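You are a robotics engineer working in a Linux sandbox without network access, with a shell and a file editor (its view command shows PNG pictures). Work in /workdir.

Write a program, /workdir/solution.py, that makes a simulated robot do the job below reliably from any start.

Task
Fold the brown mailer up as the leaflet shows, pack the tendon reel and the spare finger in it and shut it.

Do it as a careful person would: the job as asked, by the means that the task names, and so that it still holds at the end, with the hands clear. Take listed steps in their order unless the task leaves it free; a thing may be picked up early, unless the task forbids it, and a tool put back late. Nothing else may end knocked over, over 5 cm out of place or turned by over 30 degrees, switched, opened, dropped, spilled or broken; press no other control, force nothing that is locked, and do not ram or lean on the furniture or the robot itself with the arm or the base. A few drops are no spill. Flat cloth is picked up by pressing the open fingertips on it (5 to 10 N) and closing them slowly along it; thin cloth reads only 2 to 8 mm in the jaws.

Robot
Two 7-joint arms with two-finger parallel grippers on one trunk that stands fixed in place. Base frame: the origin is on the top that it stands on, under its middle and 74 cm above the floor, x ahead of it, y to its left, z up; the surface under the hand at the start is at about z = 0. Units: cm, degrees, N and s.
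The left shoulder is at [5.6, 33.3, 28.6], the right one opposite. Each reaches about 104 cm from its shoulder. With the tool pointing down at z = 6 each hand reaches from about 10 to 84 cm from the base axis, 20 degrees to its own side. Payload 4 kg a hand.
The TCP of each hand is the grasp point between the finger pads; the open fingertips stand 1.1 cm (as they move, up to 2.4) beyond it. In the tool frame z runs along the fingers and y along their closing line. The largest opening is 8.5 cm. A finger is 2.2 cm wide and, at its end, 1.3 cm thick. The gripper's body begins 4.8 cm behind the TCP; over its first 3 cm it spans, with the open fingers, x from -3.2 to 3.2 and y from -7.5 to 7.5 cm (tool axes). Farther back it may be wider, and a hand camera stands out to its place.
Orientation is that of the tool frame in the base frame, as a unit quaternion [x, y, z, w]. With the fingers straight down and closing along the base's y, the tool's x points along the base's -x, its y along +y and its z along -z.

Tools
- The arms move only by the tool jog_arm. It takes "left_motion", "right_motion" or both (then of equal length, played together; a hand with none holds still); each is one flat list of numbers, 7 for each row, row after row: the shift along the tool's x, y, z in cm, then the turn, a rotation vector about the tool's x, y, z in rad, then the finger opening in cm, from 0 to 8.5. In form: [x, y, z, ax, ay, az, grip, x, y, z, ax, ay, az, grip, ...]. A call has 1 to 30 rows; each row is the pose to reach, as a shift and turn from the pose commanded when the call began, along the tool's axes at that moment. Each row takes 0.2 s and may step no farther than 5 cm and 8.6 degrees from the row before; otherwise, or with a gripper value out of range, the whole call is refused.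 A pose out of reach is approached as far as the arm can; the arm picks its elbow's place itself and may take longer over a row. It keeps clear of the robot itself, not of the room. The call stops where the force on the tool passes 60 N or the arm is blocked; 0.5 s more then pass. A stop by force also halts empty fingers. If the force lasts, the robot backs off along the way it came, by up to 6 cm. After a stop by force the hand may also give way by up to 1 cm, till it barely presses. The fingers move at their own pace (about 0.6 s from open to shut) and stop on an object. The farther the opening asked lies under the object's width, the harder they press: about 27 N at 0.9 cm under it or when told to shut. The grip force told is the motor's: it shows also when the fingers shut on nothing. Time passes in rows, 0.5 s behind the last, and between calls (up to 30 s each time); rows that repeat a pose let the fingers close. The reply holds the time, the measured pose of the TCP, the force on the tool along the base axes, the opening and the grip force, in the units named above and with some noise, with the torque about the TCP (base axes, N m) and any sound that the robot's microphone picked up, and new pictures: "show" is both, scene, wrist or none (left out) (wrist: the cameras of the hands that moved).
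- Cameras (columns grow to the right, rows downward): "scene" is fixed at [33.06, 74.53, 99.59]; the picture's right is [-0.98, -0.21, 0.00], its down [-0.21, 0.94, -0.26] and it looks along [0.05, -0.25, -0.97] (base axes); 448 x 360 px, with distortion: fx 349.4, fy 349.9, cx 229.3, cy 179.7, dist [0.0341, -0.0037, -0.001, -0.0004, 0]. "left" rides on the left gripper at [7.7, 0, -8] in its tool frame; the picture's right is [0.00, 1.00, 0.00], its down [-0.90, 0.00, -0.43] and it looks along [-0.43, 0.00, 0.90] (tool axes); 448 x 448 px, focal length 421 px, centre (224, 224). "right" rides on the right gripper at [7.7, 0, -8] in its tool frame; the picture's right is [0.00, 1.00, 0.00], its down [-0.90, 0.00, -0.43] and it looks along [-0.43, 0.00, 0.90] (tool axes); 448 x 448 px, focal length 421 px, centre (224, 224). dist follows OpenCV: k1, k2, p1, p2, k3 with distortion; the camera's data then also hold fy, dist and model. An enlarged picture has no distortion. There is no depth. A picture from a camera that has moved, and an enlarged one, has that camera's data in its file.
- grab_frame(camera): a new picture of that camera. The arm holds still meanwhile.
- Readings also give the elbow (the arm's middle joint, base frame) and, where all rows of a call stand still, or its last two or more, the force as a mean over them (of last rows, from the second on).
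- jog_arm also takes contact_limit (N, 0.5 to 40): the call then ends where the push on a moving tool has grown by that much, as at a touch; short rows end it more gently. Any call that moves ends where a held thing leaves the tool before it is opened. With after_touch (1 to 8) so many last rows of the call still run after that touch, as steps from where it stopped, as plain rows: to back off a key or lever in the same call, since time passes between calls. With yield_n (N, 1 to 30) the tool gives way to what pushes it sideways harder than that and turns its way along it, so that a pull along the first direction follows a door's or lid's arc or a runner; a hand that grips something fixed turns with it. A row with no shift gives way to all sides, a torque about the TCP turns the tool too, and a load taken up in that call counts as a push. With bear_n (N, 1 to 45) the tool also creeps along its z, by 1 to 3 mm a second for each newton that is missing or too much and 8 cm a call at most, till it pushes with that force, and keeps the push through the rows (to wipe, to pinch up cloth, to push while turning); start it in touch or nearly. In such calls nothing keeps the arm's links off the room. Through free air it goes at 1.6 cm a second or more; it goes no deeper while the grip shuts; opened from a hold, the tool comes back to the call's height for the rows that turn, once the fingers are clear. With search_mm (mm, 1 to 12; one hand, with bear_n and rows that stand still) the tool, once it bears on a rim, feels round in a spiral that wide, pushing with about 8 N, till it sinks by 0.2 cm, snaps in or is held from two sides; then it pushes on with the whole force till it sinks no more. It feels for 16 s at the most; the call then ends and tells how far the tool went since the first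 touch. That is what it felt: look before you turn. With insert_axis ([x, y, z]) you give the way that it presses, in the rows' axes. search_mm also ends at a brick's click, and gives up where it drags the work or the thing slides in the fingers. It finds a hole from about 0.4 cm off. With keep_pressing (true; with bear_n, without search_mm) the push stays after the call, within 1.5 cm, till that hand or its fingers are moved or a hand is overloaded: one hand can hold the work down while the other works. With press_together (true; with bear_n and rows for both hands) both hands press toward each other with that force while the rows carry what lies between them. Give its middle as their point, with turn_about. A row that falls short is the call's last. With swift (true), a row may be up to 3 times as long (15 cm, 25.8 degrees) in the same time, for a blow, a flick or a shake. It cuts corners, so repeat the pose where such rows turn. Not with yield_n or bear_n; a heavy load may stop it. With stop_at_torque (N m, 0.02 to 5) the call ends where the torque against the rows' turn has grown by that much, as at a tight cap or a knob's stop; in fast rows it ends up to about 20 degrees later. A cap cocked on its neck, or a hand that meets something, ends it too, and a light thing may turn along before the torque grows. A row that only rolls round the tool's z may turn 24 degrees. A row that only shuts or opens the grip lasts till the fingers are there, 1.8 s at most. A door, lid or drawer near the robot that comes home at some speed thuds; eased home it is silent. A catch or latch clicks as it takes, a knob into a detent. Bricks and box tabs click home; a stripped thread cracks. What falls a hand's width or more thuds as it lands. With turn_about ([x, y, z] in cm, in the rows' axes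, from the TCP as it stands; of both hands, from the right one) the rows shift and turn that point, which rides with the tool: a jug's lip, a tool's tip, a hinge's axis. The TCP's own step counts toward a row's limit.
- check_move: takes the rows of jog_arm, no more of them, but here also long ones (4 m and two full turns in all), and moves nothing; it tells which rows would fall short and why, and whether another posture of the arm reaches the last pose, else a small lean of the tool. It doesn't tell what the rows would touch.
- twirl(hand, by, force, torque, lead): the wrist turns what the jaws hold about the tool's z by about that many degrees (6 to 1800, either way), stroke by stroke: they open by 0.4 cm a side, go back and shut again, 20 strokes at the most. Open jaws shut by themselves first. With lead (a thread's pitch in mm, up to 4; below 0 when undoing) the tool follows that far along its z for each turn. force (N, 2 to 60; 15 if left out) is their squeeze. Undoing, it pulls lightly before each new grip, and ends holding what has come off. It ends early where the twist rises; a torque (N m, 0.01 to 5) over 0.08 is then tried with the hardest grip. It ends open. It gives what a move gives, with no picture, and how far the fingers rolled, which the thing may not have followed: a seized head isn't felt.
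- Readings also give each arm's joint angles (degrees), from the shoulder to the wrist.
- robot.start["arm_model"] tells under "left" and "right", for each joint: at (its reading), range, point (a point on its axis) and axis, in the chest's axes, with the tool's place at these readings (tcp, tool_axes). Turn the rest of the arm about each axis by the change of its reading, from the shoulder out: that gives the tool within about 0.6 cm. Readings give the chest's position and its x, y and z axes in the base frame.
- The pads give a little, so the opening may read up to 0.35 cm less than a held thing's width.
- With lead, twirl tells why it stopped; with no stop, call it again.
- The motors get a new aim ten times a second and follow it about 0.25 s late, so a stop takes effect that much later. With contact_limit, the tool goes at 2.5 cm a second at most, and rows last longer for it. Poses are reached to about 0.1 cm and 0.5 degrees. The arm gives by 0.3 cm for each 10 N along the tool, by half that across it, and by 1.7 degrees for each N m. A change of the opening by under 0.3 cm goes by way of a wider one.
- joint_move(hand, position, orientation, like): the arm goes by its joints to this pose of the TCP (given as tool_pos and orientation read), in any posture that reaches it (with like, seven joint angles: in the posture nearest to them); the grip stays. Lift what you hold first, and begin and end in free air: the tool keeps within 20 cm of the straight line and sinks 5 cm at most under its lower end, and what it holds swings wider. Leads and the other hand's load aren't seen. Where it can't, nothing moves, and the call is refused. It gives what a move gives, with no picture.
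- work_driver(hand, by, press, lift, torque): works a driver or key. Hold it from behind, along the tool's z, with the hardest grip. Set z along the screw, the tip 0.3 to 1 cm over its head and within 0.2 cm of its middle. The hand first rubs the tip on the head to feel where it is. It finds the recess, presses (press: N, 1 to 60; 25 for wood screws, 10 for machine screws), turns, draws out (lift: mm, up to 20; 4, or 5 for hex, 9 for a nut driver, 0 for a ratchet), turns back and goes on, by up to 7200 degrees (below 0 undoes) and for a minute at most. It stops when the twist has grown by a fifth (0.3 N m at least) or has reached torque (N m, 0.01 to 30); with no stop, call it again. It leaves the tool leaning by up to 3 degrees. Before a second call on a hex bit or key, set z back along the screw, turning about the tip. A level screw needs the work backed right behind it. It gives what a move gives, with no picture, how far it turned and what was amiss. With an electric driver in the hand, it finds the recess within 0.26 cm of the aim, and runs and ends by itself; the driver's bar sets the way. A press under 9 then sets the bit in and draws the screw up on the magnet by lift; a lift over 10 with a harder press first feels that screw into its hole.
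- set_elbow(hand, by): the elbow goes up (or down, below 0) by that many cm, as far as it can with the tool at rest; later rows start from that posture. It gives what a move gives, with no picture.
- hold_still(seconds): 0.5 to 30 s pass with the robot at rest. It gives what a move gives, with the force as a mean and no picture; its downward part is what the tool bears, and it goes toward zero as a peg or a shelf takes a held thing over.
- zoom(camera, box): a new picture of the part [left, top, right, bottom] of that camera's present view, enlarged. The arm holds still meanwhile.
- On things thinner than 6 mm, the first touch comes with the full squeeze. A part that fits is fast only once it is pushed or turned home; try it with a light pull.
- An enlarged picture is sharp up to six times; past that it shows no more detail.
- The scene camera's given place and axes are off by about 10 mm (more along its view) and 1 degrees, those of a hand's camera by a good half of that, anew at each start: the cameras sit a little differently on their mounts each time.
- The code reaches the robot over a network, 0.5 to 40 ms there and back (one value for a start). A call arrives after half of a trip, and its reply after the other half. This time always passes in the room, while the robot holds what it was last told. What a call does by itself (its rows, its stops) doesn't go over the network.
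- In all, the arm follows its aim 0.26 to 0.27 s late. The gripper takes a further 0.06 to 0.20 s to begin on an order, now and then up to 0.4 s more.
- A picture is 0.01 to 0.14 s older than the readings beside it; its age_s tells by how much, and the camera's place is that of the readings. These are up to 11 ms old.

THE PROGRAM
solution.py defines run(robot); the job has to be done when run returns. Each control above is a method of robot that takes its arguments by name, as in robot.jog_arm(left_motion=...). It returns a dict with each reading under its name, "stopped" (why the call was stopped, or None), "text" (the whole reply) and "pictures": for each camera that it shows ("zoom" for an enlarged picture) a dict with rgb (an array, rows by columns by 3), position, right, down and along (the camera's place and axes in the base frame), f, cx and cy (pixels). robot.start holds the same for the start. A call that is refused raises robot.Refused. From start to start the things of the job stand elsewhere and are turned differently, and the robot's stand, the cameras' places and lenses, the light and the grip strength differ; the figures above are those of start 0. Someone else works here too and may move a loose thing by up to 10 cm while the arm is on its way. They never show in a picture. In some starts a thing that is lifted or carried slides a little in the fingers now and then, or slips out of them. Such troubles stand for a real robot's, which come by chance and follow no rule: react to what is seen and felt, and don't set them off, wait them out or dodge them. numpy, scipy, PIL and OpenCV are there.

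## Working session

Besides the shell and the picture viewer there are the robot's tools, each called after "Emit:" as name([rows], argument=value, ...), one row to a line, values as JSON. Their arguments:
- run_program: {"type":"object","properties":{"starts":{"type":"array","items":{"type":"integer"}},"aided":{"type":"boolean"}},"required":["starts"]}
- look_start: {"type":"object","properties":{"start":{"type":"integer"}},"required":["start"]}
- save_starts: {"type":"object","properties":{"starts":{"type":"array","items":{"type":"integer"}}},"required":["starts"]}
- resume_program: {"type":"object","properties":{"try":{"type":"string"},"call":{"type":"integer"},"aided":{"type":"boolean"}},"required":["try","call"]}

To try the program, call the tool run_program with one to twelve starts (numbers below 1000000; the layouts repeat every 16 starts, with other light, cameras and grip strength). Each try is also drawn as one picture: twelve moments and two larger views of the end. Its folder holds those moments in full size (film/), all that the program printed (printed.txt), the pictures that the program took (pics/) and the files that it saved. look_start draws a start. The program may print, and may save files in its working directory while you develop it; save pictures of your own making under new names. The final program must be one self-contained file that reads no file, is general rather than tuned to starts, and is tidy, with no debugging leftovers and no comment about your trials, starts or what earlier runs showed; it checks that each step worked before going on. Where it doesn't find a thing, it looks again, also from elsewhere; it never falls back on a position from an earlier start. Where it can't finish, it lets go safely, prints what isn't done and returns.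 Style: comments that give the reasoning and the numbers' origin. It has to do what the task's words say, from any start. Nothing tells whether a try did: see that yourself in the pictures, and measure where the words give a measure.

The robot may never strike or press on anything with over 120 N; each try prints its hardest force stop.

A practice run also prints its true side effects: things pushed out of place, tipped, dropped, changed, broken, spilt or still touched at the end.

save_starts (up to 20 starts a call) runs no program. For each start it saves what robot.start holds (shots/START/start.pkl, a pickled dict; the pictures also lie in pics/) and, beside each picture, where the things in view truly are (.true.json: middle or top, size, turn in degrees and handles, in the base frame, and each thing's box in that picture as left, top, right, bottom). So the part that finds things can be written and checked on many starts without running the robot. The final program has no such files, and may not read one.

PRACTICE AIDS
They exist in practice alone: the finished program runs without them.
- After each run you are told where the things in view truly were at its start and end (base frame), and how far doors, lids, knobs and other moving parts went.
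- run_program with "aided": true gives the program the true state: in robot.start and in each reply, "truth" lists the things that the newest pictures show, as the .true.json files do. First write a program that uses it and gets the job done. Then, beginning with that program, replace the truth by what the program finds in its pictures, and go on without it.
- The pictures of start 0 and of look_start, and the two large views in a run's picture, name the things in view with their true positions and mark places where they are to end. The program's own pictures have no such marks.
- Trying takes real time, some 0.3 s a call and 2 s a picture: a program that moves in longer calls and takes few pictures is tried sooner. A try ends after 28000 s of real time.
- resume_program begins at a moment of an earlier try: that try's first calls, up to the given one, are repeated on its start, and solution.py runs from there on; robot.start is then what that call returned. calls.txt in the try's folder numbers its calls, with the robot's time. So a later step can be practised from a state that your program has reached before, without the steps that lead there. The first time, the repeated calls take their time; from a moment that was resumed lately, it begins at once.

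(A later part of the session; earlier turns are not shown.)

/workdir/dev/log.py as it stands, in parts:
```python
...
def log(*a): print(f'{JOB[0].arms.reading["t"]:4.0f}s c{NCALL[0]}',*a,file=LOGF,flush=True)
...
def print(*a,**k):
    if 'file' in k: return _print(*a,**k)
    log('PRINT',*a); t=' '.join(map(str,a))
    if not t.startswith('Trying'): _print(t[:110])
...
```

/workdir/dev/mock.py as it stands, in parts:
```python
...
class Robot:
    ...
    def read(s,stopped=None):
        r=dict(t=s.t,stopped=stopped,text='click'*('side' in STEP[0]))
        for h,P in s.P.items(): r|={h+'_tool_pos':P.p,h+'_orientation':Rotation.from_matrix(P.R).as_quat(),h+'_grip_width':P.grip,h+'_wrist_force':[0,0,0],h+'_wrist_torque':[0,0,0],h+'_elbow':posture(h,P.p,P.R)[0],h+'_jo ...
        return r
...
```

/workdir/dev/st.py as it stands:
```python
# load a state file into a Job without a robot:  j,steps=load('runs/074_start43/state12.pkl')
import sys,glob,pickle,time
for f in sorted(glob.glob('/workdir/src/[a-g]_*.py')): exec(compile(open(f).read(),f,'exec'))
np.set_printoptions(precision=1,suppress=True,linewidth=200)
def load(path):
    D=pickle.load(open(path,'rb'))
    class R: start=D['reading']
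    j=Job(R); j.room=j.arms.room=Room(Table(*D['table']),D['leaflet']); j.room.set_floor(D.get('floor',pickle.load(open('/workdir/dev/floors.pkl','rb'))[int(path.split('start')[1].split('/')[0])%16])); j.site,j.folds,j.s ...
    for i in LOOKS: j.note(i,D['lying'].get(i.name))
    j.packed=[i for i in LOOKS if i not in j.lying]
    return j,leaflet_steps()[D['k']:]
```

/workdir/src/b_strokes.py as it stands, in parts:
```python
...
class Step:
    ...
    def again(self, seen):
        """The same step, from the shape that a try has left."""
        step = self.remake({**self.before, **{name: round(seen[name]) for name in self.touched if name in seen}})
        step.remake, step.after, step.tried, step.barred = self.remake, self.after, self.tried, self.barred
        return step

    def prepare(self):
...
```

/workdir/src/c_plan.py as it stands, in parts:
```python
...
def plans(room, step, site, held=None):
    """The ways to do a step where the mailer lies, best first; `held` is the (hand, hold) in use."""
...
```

```bash
cd /workdir && export OMP_NUM_THREADS=1 && python - <<'EOF'
import pickle
D=pickle.load(open('runs/076_start47/state7.pkl','rb')); print({k:round(v) for k,v in D['seen'].items()}); pickle.dump(D,open('/tmp/s7.pkl','wb'))
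D=pickle.load(open('runs/076_start53/state1.pkl','rb')); print({k:round(v) for k,v in D['seen'].items()})
EOF
(timeout 50 python dev/mock.py 47 /tmp/s7.pkl >/dev/null 2>&1 &); cat > /tmp/w.py <<'EOF'
exec(open('/workdir/dev/st.py').read())
j,steps=load('/workdir/runs/076_start53/state1.pkl')
print(j.site)
st=steps[0].again({'back wall':0,'lid':27,'tuck flap':3}).prepare(); print(len(st.strokes),len(st.holds),st.bent)
for p,f in st.make(*st.choices[0]): print(p.p+p.R[:,2]*2.4,{k:round(v) for k,v in f.items()})
site=np.array([float(x) for x in open('/workdir/runs/076_start53/log.txt').read().split('slide')[1].split('[')[2].split(']')[0].split()]); print(site)
print([round(p.margin,1) for p in itertools.islice(plans(j.room,st,site),5)])
EOF
python /tmp/w.py; sleep 25; cut -c1-170 /tmp/mock/47/log.txt
```

```text
{'base': 0, 'front wall': 90, 'back wall': 73, 'lid': -45, 'left back ear': 83, 'right back ear': 81, 'left front ear': 85, 'right front ear': 89}
{'base': 0, 'front wall': 72}
[ 27.9  36.9 152.1]
40 92 {'front wall': 74, 'back wall': 2, 'lid': 50, 'tuck flap': 3}
[-3.8 29.   6.7] {'front wall': 74, 'back wall': 0, 'lid': 27, 'tuck flap': 3}
[-3.8 29.   6.7] {'front wall': 74, 'back wall': 0, 'lid': 27, 'tuck flap': 3}
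[-3.8 29.   6.7] {'front wall': 74, 'back wall': 0, 'lid': 27, 'tuck flap': 3}
[-3.8 29.   6.7] {'front wall': 74, 'back wall': 0, 'lid': 27, 'tuck flap': 3}
[-3.8 26.8  5.4] {'front wall': 74, 'back wall': 0, 'lid': 27, 'tuck flap': 3}
[-3.8 26.8  5.4] {'front wall': 74, 'back wall': 0, 'lid': 27, 'tuck flap': 3}
[-3.8 26.8  5.4] {'front wall': 74, 'back wall': 0, 'lid': 27, 'tuck flap': 3}
[-3.8 26.   4.9] {'front wall': 74, 'back wall': 0, 'lid': 27, 'tuck flap': 3}
[-3.8 25.6  5.4] {'front wall': 74, 'back wall': 1, 'lid': 27, 'tuck flap': 6}
[-3.8 24.6  7. ] {'front wall': 74, 'back wall': 1, 'lid': 34, 'tuck flap': 6}
[-3.8 23.4  8.4] {'front wall': 74, 'back wall': 1, 'lid': 41, 'tuck flap': 6}
[-3.8 22.   9.7] {'front wall': 74, 'back wall': 1, 'lid': 48, 'tuck flap': 6}
[-3.8 20.5 10.8] {'front wall': 74, 'back wall': 1, 'lid': 55, 'tuck flap': 6}
[-3.8 18.8 11.7] {'front wall': 74, 'back wall': 1, 'lid': 62, 'tuck flap': 6}
[-3.8 17.1 12.4] {'front wall': 74, 'back wall': 1, 'lid': 69, 'tuck flap': 6}
[-3.8 15.2 13. ] {'front wall': 74, 'back wall': 1, 'lid': 76, 'tuck flap': 6}
[-3.8 13.4 13.4] {'front wall': 74, 'back wall': 1, 'lid': 83, 'tuck flap': 6}
[-3.8 11.8 13.5] {'front wall': 74, 'back wall': 1, 'lid': 90, 'tuck flap': 6}
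[-3.8 10.2 13.4] {'front wall': 74, 'back wall': 1, 'lid': 97, 'tuck flap': 6}
[-3.8  9.1 13.1] {'front wall': 74, 'back wall': 1, 'lid': 102, 'tuck flap': 6}
[-3.8  9.1 13.1] {'front wall': 74, 'back wall': 1, 'lid': 102, 'tuck flap': 6}
[-3.8  9.1 13.1] {'front wall': 74, 'back wall': 1, 'lid': 102, 'tuck flap': 6}
[-3.8  9.1 13.1] {'front wall': 74, 'back wall': 1, 'lid': 102, 'tuck flap': 6}
[-3.8  9.1 13.1] {'front wall': 74, 'back wall': 1, 'lid': 102, 'tuck flap': 6}
[-3.8 10.9 13.5] {'front wall': 74, 'back wall': 1, 'lid': 94, 'tuck flap': 6}
[-3.8 12.7 13.5] {'front wall': 74, 'back wall': 1, 'lid': 86, 'tuck flap': 6}
[-3.8 14.7 13.2] {'front wall': 74, 'back wall': 1, 'lid': 78, 'tuck flap': 6}
[-3.8 16.9 12.6] {'front wall': 74, 'back wall': 1, 'lid': 70, 'tuck flap': 6}
[-3.8 18.9 11.8] {'front wall': 74, 'back wall': 1, 'lid': 62, 'tuck flap': 6}
[-3.8 20.8 10.8] {'front wall': 74, 'back wall': 1, 'lid': 54, 'tuck flap': 6}
[-3.8 22.5  9.5] {'front wall': 74, 'back wall': 2, 'lid': 50, 'tuck flap': 3}
[-3.8 24.   7.9] {'front wall': 74, 'back wall': 2, 'lid': 50, 'tuck flap': 3}
[-3.8 25.  12.9] {'front wall': 74, 'back wall': 2, 'lid': 50, 'tuck flap': 3}
[ 26.9  35.9 157.1]
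[np.float64(3.0), np.float64(3.0), np.float64(3.0), np.float64(3.0), np.float64(2.2)]
   0s c-1 == 7 raise the right side [2s] [34.6 27.1 31. ]
   0s c-1 == square
   2s c0   bend left m 2.9 axis [-0. -0.  1.] cam [-0. -1.  0.] tip [8.8 4.6 6.3]
  20s c7   find1 prior [0. 0. 0.] err [0. 0. 0.] 1.00/0.10 b=0 fw=90 bw=89 lid=-45 lbe=88 rbe=81 lfe=85 rfe=89 
  24s c8   bend left m 2.1 axis [ 0.3 -0.   1. ] cam [ 0.  1. -0.] tip [17.4  2.4 -0.8]
  47s c16   find2 prior [0. 0. 0.] err [0. 0. 0.] 1.00/0.10 b=0 fw=90 bw=89 lid=-45 lbe=88 rbe=81 lfe=85 rfe=89 row=40 rwt=22 riw=14 
  47s c16 == 8 roll in and lock the right side [6s] [34.  26.6 30.3]
  50s c17   bend left m 1.2 axis [-0.   0.2  1. ] cam [ 0.  -1.   0.2] tip [18.4  0.1  8. ]
  65s c23   find3 prior [0. 0. 0.] err [0. 0. 0.] 1.00/0.10 b=0 fw=90 bw=89 lid=-45 lbe=88 rbe=90 lfe=85 rfe=90 row=90 rwt=90 riw=90 
  65s c23 == 9 raise the left side [8s] [34.3 26.9 31. ]
  78s c27   glance4 prior [0. 0. 0.] fit [0. 0. 0.] 1.00/0.10 free 1.00 
  80s c29   hold left pinch [ 4.1 -5.1  3.4] lean 15 g 0.23
  80s c29   bend right m 1.4 axis [-0.3 -0.   1. ] cam [0. 1. 0.] tip [-17.4  -2.4  -0.8]
 101s c37   find5 prior [0. 0. 0.] err [0. 0. 0.] 1.00/0.10 b=0 fw=90 bw=89 lid=-45 lbe=88 rbe=90 lfe=85 rfe=90 row=90 rwt=90 riw=90 low=40 lwt=22 liw=14 
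 101s c37 == 10 roll in and lock the left side [10s] [34.1 26.9 31.5]
 111s c39   bend right m 1.2 axis [-0. -0.  1.] cam [ 0. -1.  0.] tip [-18.4  -1.2   7.7]
 129s c46   find6 prior [0. 0. 0.] err [0. 0. 0.] 1.00/0.10 b=0 fw=90 bw=89 lid=-45 lbe=90 rbe=90 lfe=90 rfe=90 row=90 rwt=90 riw=90 low=90 lwt=90 liw=90 
 129s c46 == 11 pack the tendon reel [13s] [34.4 27.2 32.8]
 135s c49   item tendon reel [53.75 50.95  0.  ] 1.00 [0. 0. 0.]
 145s c55   glance7 prior [0. 0. 0.] fit [0. 0. 0.] 1.00/0.10 free 1.00 
 148s c57   touch True z 3.32 of 2.62 [0. 0. 0.] [0. 0. 0.]
 153s c61   item tendon reel [34.38 29.04  0.  ] 1.00 [0. 0. 0.]
 153s c61 == 12 pack the spare finger [14s] [34.4 27.2 32.8]
 157s c62   item spare finger [ 45.72  66.15 176.7 ] 1.00 [0. 0. 0.]
 166s c67   glance8 prior [0. 0. 0.] fit [0. 0. 0.] 1.00/0.10 free 1.00 
 169s c69   touch True z 4.03 of 3.33 [0. 0. 0.] [0. 0. 0.]
 174s c73   item spare finger [35.55 25.39  0.  ] 1.00 [0. 0. 0.]
 174s c73 == 13 bend the left lid wing [15s] [34.4 27.2 32.8]
```

```bash
cd /workdir && pkill -f dev/mock.py; ./build LAST=9 && cp -r src /tmp/src_077 && (./mocks 12 13 14 4 11 5 9 7 6 10 > /tmp/mocks.txt 2>&1 &)
```

```text
(no output)
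```

Emit:
run_program(starts=[46,47,50,53,55,57], aided=true)

```text
start 46: the program ran to its end; ended at 676 s after 293 calls; force stops 0; side effects: none; picture: runs/077_start46/film.png
truly, at the start (base frame, cm): brown mailer middle [19.0, -21.0, 0.1], turned 99.0 degrees; tendon reel middle [28.0, -43.8, 0.9], turned 81.0 degrees; brown mailer inside top [18.6, -21.1, 0.3], turned 99.0 degrees; spare finger middle [19.8, -55.6, 1.0], turned -101.0 degrees; lid middle [10.0, -77.0, 27.4], turned 90.0 degrees; silica gel jar middle [10.0, -77.0, 21.9], turned 90.0 degrees; brown mailer right front ear middle [25.3, -9.2, 0.1], turned to -0.0 degrees (shut 90.0, open 0.0); brown mailer front wall middle [27.1, -19.7, 0.1], turned to 0.0 degrees (shut 90.0, open 0.0); brown mailer right outer wall middle [17.2, -9.4, 0.1], turned to -0.0 degrees (shut 90.0, open 0.0); brown mailer right wall top middle [16.7, -6.1, 0.1], turned to -0.0 degrees (shut 90.0, open 0.0); brown mailer right inner wall middle [16.2, -2.9, 0.1], turned to -0.0 degrees (shut 90.0, open 0.0); brown mailer left front ear middle [28.6, -30.3, 0.1], turned to -0.0 degrees (shut 90.0, open 0.0); brown mailer right back ear middle [9.5, -11.7, 0.1], turned to 0.0 degrees (shut 90.0, open 0.0); brown mailer back wall middle [11.0, -22.3, 0.1], turned to -0.0 degrees (shut 90.0, open 0.0); brown mailer left outer wall middle [20.9, -32.6, 0.1], turned to -0.0 degrees (shut 90.0, open 0.0); brown mailer left inner wall middle [21.9, -39.1, 0.1], turned to -0.0 degrees (shut 90.0, open 0.0)
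truly, at the end (base frame, cm): brown mailer middle [23.7, 5.6, 0.1], turned -38.0 degrees; tendon reel middle [28.0, -43.8, 0.9], turned 81.0 degrees; brown mailer inside top [23.9, 5.9, 0.3], turned -38.0 degrees; spare finger middle [19.8, -55.6, 1.0], turned -101.0 degrees; brown mailer tuck flap middle [32.7, 17.0, 15.0], turned to 0.4 degrees (shut 90.0, open 0.0); brown mailer lid middle [29.3, 12.7, 9.6], turned to -42.3 degrees (shut 90.0, open 0.0); brown mailer left lid wing middle [21.5, 18.9, 9.6], turned to -1.2 degrees (shut 90.0, open 0.0); brown mailer left front ear middle [15.0, 8.7, 3.0], turned to 82.6 degrees (shut 90.0, open 0.0); brown mailer front wall middle [20.5, 1.6, 3.1], turned to 89.7 degrees (shut 90.0, open 0.0); brown mailer left back ear middle [18.9, 13.3, 3.1], turned to 88.1 degrees (shut 90.0, open 0.0); brown mailer right lid wing middle [37.2, 6.6, 9.7], turned to 0.3 degrees (shut 90.0, open 0.0); brown mailer right wall top middle [30.3, 0.4, 6.2], turned to 85.4 degrees (shut 90.0, open 0.0); brown mailer back wall middle [27.0, 9.8, 3.2], turned to 86.4 degrees (shut 90.0, open 0.0); brown mailer left outer wall middle [14.5, 12.9, 0.2], turned to 0.8 degrees (shut 90.0, open 0.0); brown mailer right inner wall middle [30.1, 0.6, 3.3], turned to 93.9 degrees (shut 90.0, open 0.0); brown mailer left wall top middle [11.9, 14.9, 0.2], turned to 0.1 degrees (shut 90.0, open 0.0)
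truly, parts that move: brown mailer right front ear turns from 90 (shut) to 0 (open) degrees: -0 at the start, -1 to 89.5 on the way, 89.4 at the end; brown mailer front wall turns from 90 (shut) to 0 (open) degrees: 0 at the start, 0 to 94 on the way, 89.7 at the end; brown mailer right outer wall turns from 90 (shut) to 0 (open) degrees: -0 at the start, -4.8 to 89.6 on the way, 89.5 at the end; brown mailer right wall top turns from 90 (shut) to 0 (open) degrees: -0 at the start, -0.9 to 93.1 on the way, 85.4 at the end; brown mailer right inner wall turns from 90 (shut) to 0 (open) degrees: -0 at the start, -0 to 95.1 on the way, 93.9 at the end; brown mailer left front ear turns from 90 (shut) to 0 (open) degrees: -0 at the start, -1 to 82.9 on the way, 82.6 at the end; brown mailer right back ear turns from 90 (shut) to 0 (open) degrees: 0 at the start, -80.3 to 125.1 on the way, 89.4 at the end; brown mailer back wall turns from 90 (shut) to 0 (open) degrees: -0 at the start, -0.2 to 142.5 on the way, 86.4 at the end
Giving up: dev stop. Not done: raise the left side; roll in and lock the left side; pack the tendon reel; pack

start 47: the program ran to its end; ended at 900 s after 367 calls; force stops 0; side effects: none; picture: runs/077_start47/film.png
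truly, at the start (base frame, cm): brown mailer middle [28.1, 41.9, 0.1], turned -109.0 degrees; tendon reel middle [53.7, 51.0, 0.9], turned 12.0 degrees; brown mailer inside top [28.5, 41.7, 0.3], turned -109.0 degrees; spare finger middle [45.7, 66.3, 1.0], turned 177.0 degrees; brown mailer left back ear middle [39.0, 49.4, 0.1], turned to 0.0 degrees (shut 90.0, open 0.0); brown mailer left lid wing middle [46.6, 46.1, 0.1], turned to 0.0 degrees (shut 90.0, open 0.0); brown mailer left outer wall middle [31.8, 53.0, 0.1], turned to -0.0 degrees (shut 90.0, open 0.0); brown mailer left wall top middle [32.9, 56.1, 0.1], turned to -0.0 degrees (shut 90.0, open 0.0); brown mailer back wall middle [35.8, 39.3, 0.1], turned to -0.0 degrees (shut 90.0, open 0.0); brown mailer left inner wall middle [33.9, 59.2, 0.1], turned to -0.0 degrees (shut 90.0, open 0.0); brown mailer lid middle [43.4, 36.7, 0.1], turned to -0.0 degrees (shut 90.0, open 0.0); brown mailer left front ear middle [23.9, 54.5, 0.1], turned to -0.0 degrees (shut 90.0, open 0.0); brown mailer tuck flap middle [50.7, 34.3, 0.1], turned to -0.0 degrees (shut 90.0, open 0.0); brown mailer front wall middle [20.4, 44.5, 0.1], turned to 0.0 degrees (shut 90.0, open 0.0); brown mailer right back ear middle [32.2, 29.2, 0.1], turned to 0.0 degrees (shut 90.0, open 0.0); brown mailer right lid wing middle [40.3, 27.3, 0.1], turned to 0.0 degrees (shut 90.0, open 0.0)
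truly, at the end (base frame, cm): brown mailer middle [31.8, 39.1, 0.1], turned 82.0 degrees; tendon reel middle [53.7, 51.0, 0.9], turned 12.0 degrees; brown mailer inside top [31.4, 39.1, 0.3], turned 82.0 degrees; spare finger middle [45.7, 66.3, 1.0], turned 177.0 degrees; brown mailer tuck flap middle [18.2, 41.0, 15.8], turned to 0.3 degrees (shut 90.0, open 0.0); brown mailer left lid wing middle [21.7, 30.5, 10.0], turned to 0.3 degrees (shut 90.0, open 0.0); brown mailer right lid wing middle [24.5, 50.2, 10.0], turned to 0.3 degrees (shut 90.0, open 0.0); brown mailer lid middle [23.1, 40.3, 10.0], turned to -36.5 degrees (shut 90.0, open 0.0); brown mailer left inner wall middle [29.2, 21.0, 0.2], turned to 0.3 degrees (shut 90.0, open 0.0); brown mailer left wall top middle [29.6, 24.2, 0.2], turned to 0.5 degrees (shut 90.0, open 0.0); brown mailer left back ear middle [27.5, 31.1, 3.1], turned to 86.3 degrees (shut 90.0, open 0.0); brown mailer left front ear middle [33.4, 30.1, 3.0], turned to 83.1 degrees (shut 90.0, open 0.0); brown mailer left outer wall middle [30.1, 27.4, 0.1], turned to 0.4 degrees (shut 90.0, open 0.0); brown mailer back wall middle [26.5, 39.8, 3.2], turned to 86.1 degrees (shut 90.0, open 0.0); brown mailer right wall top middle [33.0, 47.4, 6.2], turned to 94.0 degrees (shut 90.0, open 0.0); brown mailer right back ear middle [29.9, 47.9, 3.1], turned to 89.4 degrees (shut 90.0, open 0.0)
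truly, parts that move: brown mailer left back ear turns from 90 (shut) to 0 (open) degrees: 0 at the start, -80.3 to 129.4 on the way, 86.3 at the end; brown mailer left lid wing turns from 90 (shut) to 0 (open) degrees: 0 at the start, 0 to 2.5 on the way, 0.3 at the end; brown mailer left outer wall turns from 90 (shut) to 0 (open) degrees: -0 at the start, -0 to 3.2 on the way, 0.4 at the end; brown mailer left wall top turns from 90 (shut) to 0 (open) degrees: -0 at the start, -0 to 0.5 on the way, 0.5 at the end; brown mailer back wall turns from 90 (shut) to 0 (open) degrees: -0 at the start, -1.2 to 142.7 on the way, 86.1 at the end; brown mailer left inner wall turns from 90 (shut) to 0 (open) degrees: -0 at the start, -0 to 0.3 on the way, 0.3 at the end; brown mailer lid turns from 90 (shut) to 0 (open) degrees: -0 at the start, -79 to 42.6 on the way, -36.5 at the end; brown mailer left front ear turns from 90 (shut) to 0 (open) degrees: -0 at the start, -0.9 to 83.5 on the way, 83.1 at the end
Giving up: dev stop. Not done: raise the left side; roll in and lock the left side; pack the tendon reel; pack

start 50: the program ran to its end; ended at 659 s after 296 calls; force stops 0; side effects: none; picture: runs/077_start50/film.png
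truly, at the start (base frame, cm): brown mailer middle [27.5, 43.4, 0.1], turned -108.0 degrees; tendon reel middle [49.2, 59.3, 0.9], turned 172.0 degrees; brown mailer inside top [27.9, 43.3, 0.3], turned -108.0 degrees; spare finger middle [38.3, 64.7, 1.0], turned -44.0 degrees; silica gel jar middle [68.6, 75.7, 21.9], turned -135.0 degrees; leaflet middle [57.6, 15.3, 13.3], turned -138.0 degrees; brown mailer left inner wall middle [33.2, 60.8, 0.1], turned to -0.0 degrees (shut 90.0, open 0.0); brown mailer left wall top middle [32.2, 57.7, 0.1], turned to -0.0 degrees (shut 90.0, open 0.0); brown mailer left back ear middle [38.4, 51.0, 0.1], turned to 0.0 degrees (shut 90.0, open 0.0); brown mailer left outer wall middle [31.2, 54.6, 0.1], turned to -0.0 degrees (shut 90.0, open 0.0); brown mailer left lid wing middle [46.0, 47.8, 0.1], turned to 0.0 degrees (shut 90.0, open 0.0); brown mailer left front ear middle [23.2, 56.0, 0.1], turned to -0.0 degrees (shut 90.0, open 0.0); brown mailer back wall middle [35.3, 40.9, 0.1], turned to -0.0 degrees (shut 90.0, open 0.0); brown mailer lid middle [42.9, 38.4, 0.1], turned to -0.0 degrees (shut 90.0, open 0.0); brown mailer right lid wing middle [39.8, 28.9, 0.1], turned to 0.0 degrees (shut 90.0, open 0.0); brown mailer right inner wall middle [21.8, 26.0, 0.1], turned to -0.0 degrees (shut 90.0, open 0.0)
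truly, at the end (base frame, cm): brown mailer middle [31.4, 40.9, 0.1], turned -85.0 degrees; brown mailer inside top [31.8, 40.9, 0.3], turned -85.0 degrees; spare finger middle [38.3, 64.6, 1.0], turned -43.0 degrees; brown mailer left lid wing middle [39.6, 51.6, 9.7], turned to 0.9 degrees (shut 90.0, open 0.0); brown mailer tuck flap middle [46.0, 42.3, 15.0], turned to -0.0 degrees (shut 90.0, open 0.0); brown mailer lid middle [40.5, 41.7, 9.7], turned to -40.6 degrees (shut 90.0, open 0.0); brown mailer left front ear middle [27.7, 49.2, 3.0], turned to 83.9 degrees (shut 90.0, open 0.0); brown mailer left back ear middle [33.7, 49.6, 3.2], turned to 88.3 degrees (shut 90.0, open 0.0); brown mailer right wall top middle [32.2, 32.4, 6.2], turned to 82.4 degrees (shut 90.0, open 0.0); brown mailer right lid wing middle [41.5, 31.8, 9.7], turned to 0.0 degrees (shut 90.0, open 0.0); brown mailer left outer wall middle [30.3, 52.6, 0.2], turned to 0.6 degrees (shut 90.0, open 0.0); brown mailer left wall top middle [29.9, 55.9, 0.2], turned to 0.1 degrees (shut 90.0, open 0.0); brown mailer front wall middle [26.3, 40.4, 3.1], turned to 90.0 degrees (shut 90.0, open 0.0); brown mailer left inner wall middle [29.6, 59.1, 0.2], turned to -0.0 degrees (shut 90.0, open 0.0); brown mailer back wall middle [36.7, 41.4, 3.2], turned to 85.2 degrees (shut 90.0, open 0.0); brown mailer right front ear middle [29.3, 32.2, 3.0], turned to 89.5 degrees (shut 90.0, open 0.0)
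truly, parts that move: brown mailer left inner wall turns from 90 (shut) to 0 (open) degrees: -0 at the start, -0.1 to -0 on the way, -0 at the end; brown mailer left wall top turns from 90 (shut) to 0 (open) degrees: -0 at the start, -0.2 to 0.1 on the way, 0.1 at the end; brown mailer left back ear turns from 90 (shut) to 0 (open) degrees: 0 at the start, -80.3 to 136 on the way, 88.3 at the end; brown mailer left outer wall turns from 90 (shut) to 0 (open) degrees: -0 at the start, -0.8 to 2.9 on the way, 0.6 at the end; brown mailer left lid wing turns from 90 (shut) to 0 (open) degrees: 0 at the start, -0.4 to 13.5 on the way, 0.9 at the end; brown mailer left front ear turns from 90 (shut) to 0 (open) degrees: -0 at the start, -0.9 to 84.3 on the way, 83.9 at the end; brown mailer back wall turns from 90 (shut) to 0 (open) degrees: -0 at the start, -0.2 to 141.7 on the way, 85.2 at the end; brown mailer lid turns from 90 (shut) to 0 (open) degrees: -0 at the start, -78.4 to 37.5 on the way, -40.6 at the end
Giving up: dev stop. Not done: raise the left side; roll in and lock the left side; pack the tendon reel; pack

start 53: the program ran to its end; ended at 518 s after 262 calls; force stops 0; side effects: wh mailer lid is still touched; picture: runs/077_start53/film.png
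truly, at the start (base frame, cm): brown mailer middle [28.1, 37.4, 0.1], turned 152.0 degrees; tendon reel middle [47.4, 46.3, 0.9], turned 112.0 degrees; brown mailer inside top [27.9, 37.0, 0.3], turned 152.0 degrees; spare finger middle [35.7, 58.2, 1.0], turned -154.0 degrees; leaflet middle [45.4, 5.0, 13.3], turned -139.0 degrees; lid middle [61.5, 68.6, 27.4], turned -135.0 degrees; brown mailer left front ear middle [41.3, 39.5, 0.1], turned to -0.0 degrees (shut 90.0, open 0.0); silica gel jar middle [61.5, 68.6, 21.9], turned -135.0 degrees; brown mailer front wall middle [31.9, 44.5, 0.1], turned to 0.0 degrees (shut 90.0, open 0.0); brown mailer left lid wing middle [29.3, 18.4, 0.1], turned to 0.0 degrees (shut 90.0, open 0.0); brown mailer left outer wall middle [38.5, 31.9, 0.1], turned to -0.0 degrees (shut 90.0, open 0.0); brown mailer left wall top middle [41.4, 30.3, 0.1], turned to -0.0 degrees (shut 90.0, open 0.0); brown mailer left inner wall middle [44.3, 28.8, 0.1], turned to -0.0 degrees (shut 90.0, open 0.0); brown mailer left back ear middle [33.8, 25.3, 0.1], turned to 0.0 degrees (shut 90.0, open 0.0); brown mailer right front ear middle [22.4, 49.4, 0.1], turned to -0.0 degrees (shut 90.0, open 0.0); brown mailer tuck flap middle [17.0, 16.3, 0.1], turned to -0.0 degrees (shut 90.0, open 0.0)
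truly, at the end (base frame, cm): brown mailer middle [24.4, 44.9, 0.8], turned 156.0 degrees; tendon reel middle [47.4, 46.3, 0.9], turned 112.0 degrees; brown mailer inside top [24.2, 44.5, 0.9], turned 156.0 degrees; spare finger middle [35.7, 58.2, 1.0], turned -154.0 degrees; brown mailer left front ear middle [36.5, 45.7, 3.9], turned to -0.9 degrees (shut 90.0, open 0.0); brown mailer tuck flap middle [14.8, 23.7, 4.1], turned to -0.1 degrees (shut 90.0, open 0.0); brown mailer front wall middle [26.8, 50.1, 4.1], turned to 72.4 degrees (shut 90.0, open 0.0); brown mailer left outer wall middle [35.1, 40.0, 0.7], turned to 0.3 degrees (shut 90.0, open 0.0); brown mailer left lid wing middle [26.9, 26.2, 1.7], turned to 0.2 degrees (shut 90.0, open 0.0); brown mailer left wall top middle [38.1, 38.6, 0.6], turned to 0.3 degrees (shut 90.0, open 0.0); brown mailer left back ear middle [30.8, 33.2, 0.2], turned to 0.8 degrees (shut 90.0, open 0.0); brown mailer left inner wall middle [41.0, 37.3, 0.7], turned to 0.2 degrees (shut 90.0, open 0.0); brown mailer lid middle [17.8, 30.4, 1.8], turned to 19.4 degrees (shut 90.0, open 0.0); brown mailer back wall middle [21.0, 37.4, 0.3], turned to 3.3 degrees (shut 90.0, open 0.0); brown mailer right front ear middle [17.1, 54.5, 4.1], turned to -0.8 degrees (shut 90.0, open 0.0); leaflet middle [45.4, 5.0, 13.3], turned -139.0 degrees
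truly, parts that move: brown mailer left front ear turns from 90 (shut) to 0 (open) degrees: -0 at the start, -1.1 to -0 on the way, -0.9 at the end; brown mailer front wall turns from 90 (shut) to 0 (open) degrees: 0 at the start, 0 to 101.7 on the way, 72.4 at the end; brown mailer left lid wing turns from 90 (shut) to 0 (open) degrees: 0 at the start, 0 to 0.3 on the way, 0.2 at the end; brown mailer left outer wall turns from 90 (shut) to 0 (open) degrees: -0 at the start, -0.6 to 2.4 on the way, 0.3 at the end; brown mailer left wall top turns from 90 (shut) to 0 (open) degrees: -0 at the start, -1.1 to 0.6 on the way, 0.3 at the end; brown mailer left inner wall turns from 90 (shut) to 0 (open) degrees: -0 at the start, -0.5 to 1.2 on the way, 0.2 at the end; brown mailer left back ear turns from 90 (shut) to 0 (open) degrees: 0 at the start, 0 to 0.9 on the way, 0.8 at the end; brown mailer right front ear turns from 90 (shut) to 0 (open) degrees: -0 at the start, -1 to -0 on the way, -0.8 at the end
Giving up: it failed time and again. Not done: set the back wall upright; fold in the left back ear; fold in t

start 55: the program ran to its end; ended at 621 s after 279 calls; force stops 0; side effects: none; picture: runs/077_start55/film.png
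truly, at the start (base frame, cm): brown mailer middle [27.7, 42.6, 0.1], turned -152.0 degrees; tendon reel middle [55.9, 53.7, 0.9], turned -5.0 degrees; brown mailer inside top [27.9, 42.2, 0.3], turned -152.0 degrees; spare finger middle [44.3, 64.1, 1.0], turned 22.0 degrees; brown mailer left outer wall middle [38.1, 48.1, 0.1], turned to -0.0 degrees (shut 90.0, open 0.0); brown mailer left wall top middle [41.0, 49.6, 0.1], turned to -0.0 degrees (shut 90.0, open 0.0); brown mailer left inner wall middle [43.9, 51.1, 0.1], turned to -0.0 degrees (shut 90.0, open 0.0); brown mailer left front ear middle [33.4, 54.6, 0.1], turned to -0.0 degrees (shut 90.0, open 0.0); brown mailer left back ear middle [40.8, 40.5, 0.1], turned to 0.0 degrees (shut 90.0, open 0.0); leaflet middle [58.0, 20.4, 13.3], turned -123.0 degrees; brown mailer front wall middle [23.9, 49.8, 0.1], turned to 0.0 degrees (shut 90.0, open 0.0); brown mailer tuck flap middle [38.8, 21.5, 0.1], turned to -0.0 degrees (shut 90.0, open 0.0); brown mailer back wall middle [31.5, 35.4, 0.1], turned to -0.0 degrees (shut 90.0, open 0.0); brown mailer left lid wing middle [44.0, 32.9, 0.1], turned to 0.0 degrees (shut 90.0, open 0.0); brown mailer right lid wing middle [26.4, 23.6, 0.1], turned to 0.0 degrees (shut 90.0, open 0.0); brown mailer lid middle [35.2, 28.3, 0.1], turned to -0.0 degrees (shut 90.0, open 0.0)
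truly, at the end (base frame, cm): brown mailer middle [27.1, 39.7, 0.1], turned 119.0 degrees; tendon reel middle [55.9, 53.7, 0.9], turned -5.0 degrees; brown mailer inside top [26.8, 39.5, 0.3], turned 119.0 degrees; spare finger middle [44.3, 64.1, 1.0], turned 22.0 degrees; brown mailer tuck flap middle [15.2, 33.0, 15.6], turned to -0.5 degrees (shut 90.0, open 0.0); brown mailer left lid wing middle [24.4, 26.8, 9.9], turned to -1.2 degrees (shut 90.0, open 0.0); brown mailer lid middle [19.6, 35.5, 9.9], turned to -40.2 degrees (shut 90.0, open 0.0); leaflet middle [58.0, 20.4, 13.3], turned -123.0 degrees; brown mailer left inner wall middle [36.0, 23.7, 0.3], turned to 0.2 degrees (shut 90.0, open 0.0); brown mailer right lid wing middle [14.8, 44.2, 9.9], turned to 0.0 degrees (shut 90.0, open 0.0); brown mailer right wall top middle [23.0, 47.1, 6.2], turned to 94.5 degrees (shut 90.0, open 0.0); brown mailer left wall top middle [34.5, 26.5, 0.2], turned to 0.3 degrees (shut 90.0, open 0.0); brown mailer front wall middle [31.6, 42.2, 3.1], turned to 89.9 degrees (shut 90.0, open 0.0); brown mailer left back ear middle [28.7, 30.8, 3.0], turned to 86.0 degrees (shut 90.0, open 0.0); brown mailer back wall middle [22.6, 37.2, 3.2], turned to 88.7 degrees (shut 90.0, open 0.0); brown mailer left front ear middle [33.9, 33.5, 3.0], turned to 83.3 degrees (shut 90.0, open 0.0)
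truly, parts that move: brown mailer left outer wall turns from 90 (shut) to 0 (open) degrees: -0 at the start, -0 to 3.8 on the way, 0.7 at the end; brown mailer left wall top turns from 90 (shut) to 0 (open) degrees: -0 at the start, -0 to 0.3 on the way, 0.3 at the end; brown mailer left inner wall turns from 90 (shut) to 0 (open) degrees: -0 at the start, -0 to 0.2 on the way, 0.2 at the end; brown mailer left front ear turns from 90 (shut) to 0 (open) degrees: -0 at the start, -1 to 83.6 on the way, 83.3 at the end; brown mailer left back ear turns from 90 (shut) to 0 (open) degrees: 0 at the start, -80.3 to 132 on the way, 86 at the end; brown mailer front wall turns from 90 (shut) to 0 (open) degrees: 0 at the start, 0 to 91.2 on the way, 89.9 at the end; brown mailer tuck flap turns from 90 (shut) to 0 (open) degrees: -0 at the start, -3.5 to 8.9 on the way, -0.5 at the end; brown mailer back wall turns from 90 (shut) to 0 (open) degrees: -0 at the start, -0.1 to 142.1 on the way, 88.7 at the end
Giving up: dev stop. Not done: raise the left side; roll in and lock the left side; pack the tendon reel; pack

start 57: the program ran to its end; ended at 744 s after 349 calls; force stops 0; side effects: wh mailer right dust is still touched; picture: runs/077_start57/film.png
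truly, at the start (base frame, cm): brown mailer middle [26.4, 39.6, 0.1], turned -158.0 degrees; tendon reel middle [55.7, 57.7, 0.9], turned -153.0 degrees; brown mailer inside top [26.6, 39.2, 0.3], turned -158.0 degrees; spare finger middle [52.3, 42.0, 1.0], turned 34.0 degrees; lid middle [68.6, 75.7, 27.4], turned -135.0 degrees; brown mailer left inner wall middle [43.4, 46.5, 0.1], turned to -0.0 degrees (shut 90.0, open 0.0); brown mailer left wall top middle [40.4, 45.3, 0.1], turned to -0.0 degrees (shut 90.0, open 0.0); silica gel jar middle [68.6, 75.7, 21.9], turned -135.0 degrees; brown mailer left front ear middle [33.3, 51.0, 0.1], turned to -0.0 degrees (shut 90.0, open 0.0); brown mailer left outer wall middle [37.3, 44.0, 0.1], turned to -0.0 degrees (shut 90.0, open 0.0); leaflet middle [59.7, 15.3, 13.3], turned -138.0 degrees; brown mailer tuck flap middle [35.5, 17.5, 0.1], turned to -0.0 degrees (shut 90.0, open 0.0); brown mailer left back ear middle [39.3, 36.2, 0.1], turned to 0.0 degrees (shut 90.0, open 0.0); brown mailer front wall middle [23.4, 47.1, 0.1], turned to 0.0 degrees (shut 90.0, open 0.0); brown mailer lid middle [32.6, 24.6, 0.1], turned to -0.0 degrees (shut 90.0, open 0.0); brown mailer right lid wing middle [23.4, 20.8, 0.1], turned to 0.0 degrees (shut 90.0, open 0.0)
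truly, at the end (base frame, cm): brown mailer middle [26.3, 39.9, 0.3], turned 124.0 degrees; tendon reel middle [55.7, 57.7, 0.9], turned -153.0 degrees; brown mailer inside top [26.0, 39.7, 0.4], turned 124.0 degrees; spare finger middle [52.3, 41.9, 1.0], turned 63.0 degrees; brown mailer left lid wing middle [18.5, 22.6, 0.1], turned to 0.1 degrees (shut 90.0, open 0.0); brown mailer right lid wing middle [9.5, 35.8, 1.5], turned to 140.6 degrees (shut 90.0, open 0.0); brown mailer tuck flap middle [6.6, 26.6, 0.2], turned to 1.0 degrees (shut 90.0, open 0.0); brown mailer lid middle [12.9, 30.9, 0.1], turned to 0.1 degrees (shut 90.0, open 0.0); brown mailer right back ear middle [13.7, 44.3, 0.2], turned to 1.2 degrees (shut 90.0, open 0.0); brown mailer back wall middle [19.6, 35.4, 0.1], turned to 1.8 degrees (shut 90.0, open 0.0); brown mailer front wall middle [31.3, 43.3, 3.3], turned to 71.5 degrees (shut 90.0, open 0.0); brown mailer right front ear middle [25.3, 52.1, 3.2], turned to -0.7 degrees (shut 90.0, open 0.0); brown mailer left back ear middle [25.7, 26.6, 0.1], turned to 0.4 degrees (shut 90.0, open 0.0); brown mailer right outer wall middle [19.7, 49.7, 0.3], turned to 0.2 degrees (shut 90.0, open 0.0); brown mailer right wall top middle [17.9, 52.4, 0.3], turned to -0.2 degrees (shut 90.0, open 0.0); brown mailer right inner wall middle [16.1, 55.1, 0.3], turned to 0.2 degrees (shut 90.0, open 0.0)
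truly, parts that move: brown mailer left inner wall turns from 90 (shut) to 0 (open) degrees: -0 at the start, -0.6 to 1 on the way, 0.2 at the end; brown mailer left wall top turns from 90 (shut) to 0 (open) degrees: -0 at the start, -0.9 to -0 on the way, -0.2 at the end; brown mailer left front ear turns from 90 (shut) to 0 (open) degrees: -0 at the start, -1 to -0 on the way, -0.8 at the end; brown mailer left outer wall turns from 90 (shut) to 0 (open) degrees: -0 at the start, -1.2 to 0.5 on the way, -0 at the end; brown mailer tuck flap turns from 90 (shut) to 0 (open) degrees: -0 at the start, -0 to 4.3 on the way, 1 at the end; brown mailer left back ear turns from 90 (shut) to 0 (open) degrees: 0 at the start, 0 to 0.5 on the way, 0.4 at the end; brown mailer front wall turns from 90 (shut) to 0 (open) degrees: 0 at the start, 0 to 90.3 on the way, 71.5 at the end; brown mailer lid turns from 90 (shut) to 0 (open) degrees: -0 at the start, -0 to 40.4 on the way, 0.1 at the end
Giving up: it failed time and again. Not done: set the back wall upright; fold in the left back ear; fold in t
```

```bash
cd /workdir; for s in 53 57; do echo "--- $s"; cut -c1-175 runs/077_start$s/log.txt | tail -n +2 | head -70; done; cat /tmp/mocks.txt
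```

```text
--- 53
  67s c44 == 0 raise the front wall [129s] [ 28.1  37.2 152.3]
  80s c50   glance1 prior [-0.1  0.2  0.3] fit [0.1 0.  0.1] 0.94/0.05 free 0.94 
  89s c55   hold right base [-4.6  5.   0.7] lean 35 g 6.62
  89s c55   bend left m 1.5 axis [-0. -0.  1.] cam [ 0. -1.  0.] tip [ -5.5 -12.2   0. ]
 116s c68    stop: stopped in row 5 (right hand): the held thing left the tool; the commanded pose is now the measured one
 131s c78   find2 prior [-0.2 -0.3  0.2] err [0.  0.2 0.4] 0.99/0.05 fw=72(72) 
 131s c78 == 1 raise the back wall [263s] [ 27.9  37.2 152.4]
 144s c80   item tendon reel [47.23 46.43  0.  ] 0.97 [   0.2    0.1 -112. ]
 144s c80   slide 2.0 [ 27.91  37.18 152.43] [ 27.91  35.18 152.43]
 147s c82   glance3 prior [0.  0.2 0.4] fit [-0.1 -0.1  0.3] 1.00/0.26 free 0.97 
 153s c84   hold left pinch [-4.1 -5.1  3.4] lean 15 g 0.21
 164s c92   find4 prior [0.  0.  0.3] err [0.  0.1 0.4] 0.99/0.05  
 178s c98   glance5 prior [0.  0.1 0.4] fit [-0.2  0.   0.1] 0.91/0.05 free 0.91 
 186s c103   hold right flap [-17.6  -0.    0.4] lean 20 g 6.79
 186s c103   bend left m 1.2 axis [-0.2 -0.   1. ] cam [ 0. -1.  0.] tip [ 4.5 27.8  0.2]
 218s c117    stop: stopped in row 5 (right hand): the held thing left the tool; the commanded pose is now the measured one
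 234s c127   find6 prior [-0.1  0.2  1.3] err [-0.2 -0.1  0.6] 0.98/0.05 bw=-0(3) lid=32(30) 
 234s c127   NOT DONE
 234s c127 PRINT Trying again to raise the back wall: it did not stay.
 265s c134   glance7 prior [-0.2 -0.1  0.6] fit [-0.1  0.2  1.1] 0.92/0.09 free 0.94 
 273s c139   hold left flap [-17.7   0.    0.6] lean 20 g 5.89
 273s c139   bend right m 3.0 axis [-0.2 -0.   1. ] cam [ 0. -1.  0.] tip [-2.5 28.4  7.9]
 281s c141    stop: stopped in row 4 (left hand): the held thing left the tool; the commanded pose is now the measured one
 294s c150   find8 prior [-0.3 -0.2 -0.5] err [-0.1  0.1 -0.4] 0.98/0.05 bw=4(5) lid=45(43) 
 294s c150 == 2 set the back wall upright [600s] [ 28.   35.2 151.6]
 322s c153   item spare finger [  35.82   58.24 -153.16] 0.90 [-0.1  0.   0.8]
 324s c155   item tendon reel [47.31 46.28  0.  ] 0.97 [   0.     0.1 -112. ]
 324s c155   slide 15.0 [ 27.96  35.23 151.59] [ 24.96  44.23 461.59]
 326s c157   glance9 prior [-0.1  0.1 -0.4] fit [-0.1 -0.1 -0.4] 0.99/0.25 free 0.97 
 331s c159   hold left pinch [-4.1 -5.1  3.4] lean 15 g 0.26
 349s c170   find10 prior [  3.2  -4.9 -43.7] err [0.  0.1 0. ] 0.32/0.09 0.98/0.08 bw=1(4) 
 349s c170   TROUBLE no place where the hands can do it
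 355s c174   find11 prior [0.  0.1 0. ] err [-0.1  0.1  0.2] 0.99/0.06 bw=2(4) lid=43(40) 
 355s c174   NOT DONE
 355s c174 PRINT Trying again to set the back wall upright: no place where the hands can do it.
 363s c176   item spare finger [  35.74   58.27 -153.82] 1.00 [-0.1  0.   0.2]
 366s c178   item tendon reel [47.31 46.38  0.  ] 0.97 [   0.1    0.1 -112. ]
 366s c178   slide 12.0 [ 25.57  37.84 148.16] [ 22.57  40.84 458.16]
 370s c181   glance12 prior [-0.1  0.1  0.2] fit [ 0.2  0.1 -0.5] 0.94/0.26 free 0.89 
 376s c183   hold left pinch [-4.1 -5.1  3.4] lean 15 g 0.25
 396s c190   TROUBLE the jaws did not shut on the card
 408s c197   find13 prior [  2.8  -2.9 -32.3] err [ 0.1  0.1 -0.5] 0.36/0.09 0.88/0.09 bw=5(2) lid=46(25) 
 408s c197   NOT DONE
 408s c197 PRINT Trying again to set the back wall upright: the jaws did not shut on the card.
 418s c200   item spare finger [  35.73   58.21 -154.01] 1.00 [0. 0. 0.]
 421s c202   item tendon reel [47.31 46.33  0.  ] 0.97 [   0.1    0.1 -112. ]
 421s c202   slide 9.0 [ 23.91  35.97 137.48] [ 23.91  44.97 137.48]
 429s c207   glance14 prior [ 0.2  0.2 -0.5] fit [ 1.7  0.1 -0.1] 0.97/0.29 free 0.97 ALARM
 439s c214   find15 prior [ 0.2  0.2 -0.5] err [0.  0.  0.1] 0.95/0.06 bw=-1(2) 
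 439s c214   TROUBLE the card has been moved
 444s c218   find16 prior [0.  0.  0.1] err [0.1 0.2 0.3] 0.98/0.06 bw=2(2) lid=29(26) 
 444s c218   NOT DONE
 444s c218 PRINT Trying again to set the back wall upright: the card has been moved.
 452s c220   item spare finger [  35.93   58.26 -152.31] 0.88 [-0.2  0.   1.7]
 454s c222   item tendon reel [47.24 46.3   0.  ] 0.97 [   0.1    0.1 -112. ]
 454s c222   slide 10.0 [ 23.99  35.89 138.28] [ 23.99  44.89 148.28]
 462s c225   hold left pinch [-4.1 -5.1  3.4] lean 15 g 0.24
 474s c233   find17 prior [ 0.3  0.1 -7.3] err [ 0.1  0.1 -0.4] 0.99/0.06 bw=3(3) 
 474s c233   TROUBLE no place where the hands can do it
 479s c237   find18 prior [ 0.1  0.1 -0.4] err [ 0.1  0.2 -0.3] 0.98/0.06 bw=5(3) lid=20(19) 
 479s c237   NOT DONE
 479s c237 PRINT Trying again to set the back wall upright: no place where the hands can do it.
 479s c237   TROUBLE no stroke keeps clear of the card as it stands
 486s c241   find19 prior [ 0.1  0.2 -0.3] err [ 0.1  0.1 -0.3] 0.98/0.06 bw=6(3) lid=19(19) 
 486s c241   NOT DONE
 486s c241 PRINT Trying again to set the back wall upright: no stroke keeps clear of the card as it stands.
 486s c241   TROUBLE no stroke keeps clear of the card as it stands
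 493s c245   find20 prior [ 0.1  0.1 -0.3] err [ 0.1  0.1 -0.3] 0.99/0.06 bw=6(3) lid=19(19) 
 493s c245   NOT DONE
 493s c245 PRINT Trying again to set the back wall upright: no stroke keeps clear of the card as it stands.
--- 57
  65s c44 == 0 raise the front wall [116s] [  26.5   39.4 -157.8]
  76s c49   glance1 prior [0.  0.2 0.2] fit [0.1 0.2 0.4] 0.92/0.10 free 0.92 
  86s c55   hold right base [-3.5  1.9  0.7] lean 35 g 6.74
  86s c55   bend left m 3.0 axis [-0.2 -0.   1. ] cam [ 0. -1.  0.] tip [ -4.8 -12.2   0.2]
 113s c68    stop: stopped in row 5 (right hand): the held thing left the tool; the commanded pose is now the measured one
 126s c77   find2 prior [-0.3  0.   0. ] err [0.  0.2 0.5] 0.96/0.06 fw=70(72) 
 126s c77 == 1 raise the back wall [236s] [  26.6   39.6 -157.5]
 150s c80   item spare finger [52.45 41.98 34.37] 1.00 [ 0.1 -0.1  0.4]
 153s c82   item tendon reel [55.65 57.55  0.  ] 0.90 [  0.1   0.1 153. ]
 153s c82   slide 26.0 [  26.55   39.55 -157.53] [ 23.55  45.55 -67.53]
 161s c85   glance3 prior [0.  0.2 0.5] fit [0.1 0.1 0.3] 0.96/0.11 free 0.90 
 167s c87   hold left pinch [-4.1 -5.1  3.4] lean 15 g 0.24
 188s c94   hold right pinch [ 2.6 -5.1  3.4] lean 15 g 0.25
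 201s c102   find4 prior [ 0.  -0.1  0.4] err [0.1 0.  0.3] 0.99/0.05  
 214s c107   glance5 prior [0.1 0.  0.3] fit [0.  0.2 0. ] 0.97/0.05 free 0.97 
 224s c113   hold right flap [17.6  0.   0.3] lean 20 g 7.30
 224s c113   bend left m 1.6 axis [-0.5 -0.   0.9] cam [ 0. -1.  0.] tip [-3.2 27.8  0.3]
 246s c124   flap slipped
 268s c135   flap slipped
 287s c145   flap slipped
 303s c154   flap slipped
 303s c154   TROUBLE the edge kept slipping off the finger
 308s c157    stop: stopped in row 5 (right hand): the held thing left the tool; the commanded pose is now the measured one
 325s c166   find6 prior [ 0.   0.4 -0.3] err [0.1 0.1 0. ] 0.99/0.06 bw=0(-0) lid=15(14) 
 325s c166   NOT DONE
 325s c166 PRINT Trying again to raise the back wall: the edge kept slipping off the finger.
 334s c170   glance7 prior [0.1 0.1 0. ] fit [ 0.   0.1 -0.2] 0.98/0.06 free 0.98 
 342s c175   hold right flap [17.6  0.   0.3] lean 20 g 7.28
 342s c175   bend left m 1.5 axis [-0.5 -0.2  0.9] cam [ 0.  -1.  -0.2] tip [-2.  30.9  3.4]
 355s c178    stop: stopped in row 5 (right hand): the held thing left the tool; the commanded pose is now the measured one
 371s c187   find8 prior [0.  0.2 0.1] err [0.  0.  0.3] 0.97/0.06 bw=1(-0) lid=13(14) 
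 371s c187   NOT DONE
 371s c187 PRINT Trying again to raise the back wall: it did not stay.
 389s c191   glance9 prior [0.  0.  0.3] fit [ 0.   0.1 -0.2] 0.94/0.06 free 0.94 
 397s c196   hold right flap [17.6  0.   0.3] lean 20 g 7.25
 397s c196   bend left m 1.5 axis [-0.5 -0.2  0.9] cam [ 0.  -1.  -0.2] tip [-2.  31.   3.1]
 410s c199    stop: stopped in row 5 (right hand): the held thing left the tool; the commanded pose is now the measured one
 426s c208   find10 prior [0.  0.4 0.3] err [0.1 0.1 0.5] 0.98/0.06 bw=0(-0) lid=15(14) 
 426s c208   NOT DONE
 426s c208 PRINT Trying again to raise the back wall: it did not stay.
 446s c212   glance11 prior [0.1 0.1 0.5] fit [0.  0.1 0.1] 0.93/0.06 free 0.93 
 454s c217   hold right flap [17.6  0.   0.3] lean 20 g 7.21
 454s c217   bend left m 1.5 axis [-0.5 -0.   0.9] cam [ 0. -1.  0.] tip [-2.  30.6  3.1]
 467s c220    stop: stopped in row 5 (right hand): the held thing left the tool; the commanded pose is now the measured one
 482s c229   find12 prior [-0.1  0.4 -0.7] err [ 0.  -0.1 -0.4] 0.95/0.06 bw=0(2) lid=25(24) 
 482s c229   NOT DONE
 482s c229 PRINT Trying again to raise the back wall: it did not stay.
 500s c233   glance13 prior [ 0.  -0.1 -0.4] fit [ 0.   0.1 -0.8] 1.00/0.32 free 0.90 
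 508s c238   hold right flap [17.7  0.  -0.1] lean 0 g 7.25
 508s c238   bend left m 2.6 axis [-0. -0.  1.] cam [0. 1. 0.] tip [ 3.8 29.5  5.6]
 517s c240    stop: stopped in row 5 (right hand): the held thing left the tool; the commanded pose is now the measured one
 530s c249   find14 prior [ 0.   0.3 -0.5] err [0.1 0.  0. ] 0.98/0.06 bw=7(4) lid=37(40) 
 530s c249 == 2 set the back wall upright [1023s] [ 23.4  45.8 -66. ]
 552s c254   item spare finger [52.23 41.78 33.59] 1.00 [-0.2 -0.1 -0.4]
 554s c256   item tendon reel [55.95 57.5   0.  ] 0.58 [ -0.1   0.3 153. ]
 557s c258   item tendon reel [55.72 57.48  0.  ] 0.82 [  0.1   0.2 153. ]
 560s c260   item tendon reel [55.7  57.55  0.  ] 0.88 [  0.1   0.1 153. ]
 560s c260   slide 42.0 [ 23.42  45.79 -66.05] [ 26.42  39.79 123.95]
 580s c265   glance15 prior [0.1 0.  0. ] fit [-0.1  0.  -0.2] 1.00/0.19 free 1.00 
 586s c267   hold right pinch [ 4.1 -5.1  3.4] lean 15 g 0.25
 605s c274   hold left pinch [-4.1 -5.1  3.4] lean 15 g 0.21
 622s c282   find16 prior [-0.1 -0.2  0.4] err [ 0.  -0.1  0.1] 0.80/0.06 bw=8(2) lid=36(7) 
 643s c290   glance17 prior [ 0.  -0.1  0.1] fit [ 0.1 -0.6 -1.3] 0.73/0.07 free 0.73 
 653s c296   hold right flap [-17.6  -0.1   0.7] lean 35 g 6.74
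 653s c296   bend left m 0.9 axis [-0.4  0.7  0.6] cam [-0.9 -0.3 -0.3] tip [-7.1 18.1  7.6]
 684s c303    stop: stopped in row 5 (right hand): the held thing left the tool; the commanded pose is now the measured one
 704s c312   find18 prior [ 0.1 -0.3 -0.1] err [0.2 0.1 0.3] 0.85/0.07 bw=8(2) lid=-10(0) lbe=-46(0) rbe=-45(1) 
 704s c312   NOT DONE
 704s c312 PRINT Trying again to set the back wall upright: it did not stay.
 704s c312   TROUBLE no stroke keeps clear of the card as it stands
Giving up: it failed time and again. Not done: roll in and lock the right side; raise the left side; roll in a
12    251s cpu, sim 441s, calls 197
10
The mailer is folded, packed and shut.
13    285s cpu, sim 832s, calls 351
0
The mailer is folded, packed and shut.
4    109s cpu, sim 585s, calls 241
0
The mailer is folded, packed and shut.
14    151s cpu, sim 732s, calls 288
0
The mailer is folded, packed and shut.
5    100s cpu, sim 699s, calls 283
0
The mailer is folded, packed and shut.
9    104s cpu, sim 636s, calls 255
0
The mailer is folded, packed and shut.
7    175s cpu, sim 611s, calls 254
0
The mailer is folded, packed and shut.
6    92s cpu, sim 652s, calls 266
0
6
The mailer is folded, packed and shut.
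10    97s cpu, sim 615s, calls 247
0
```

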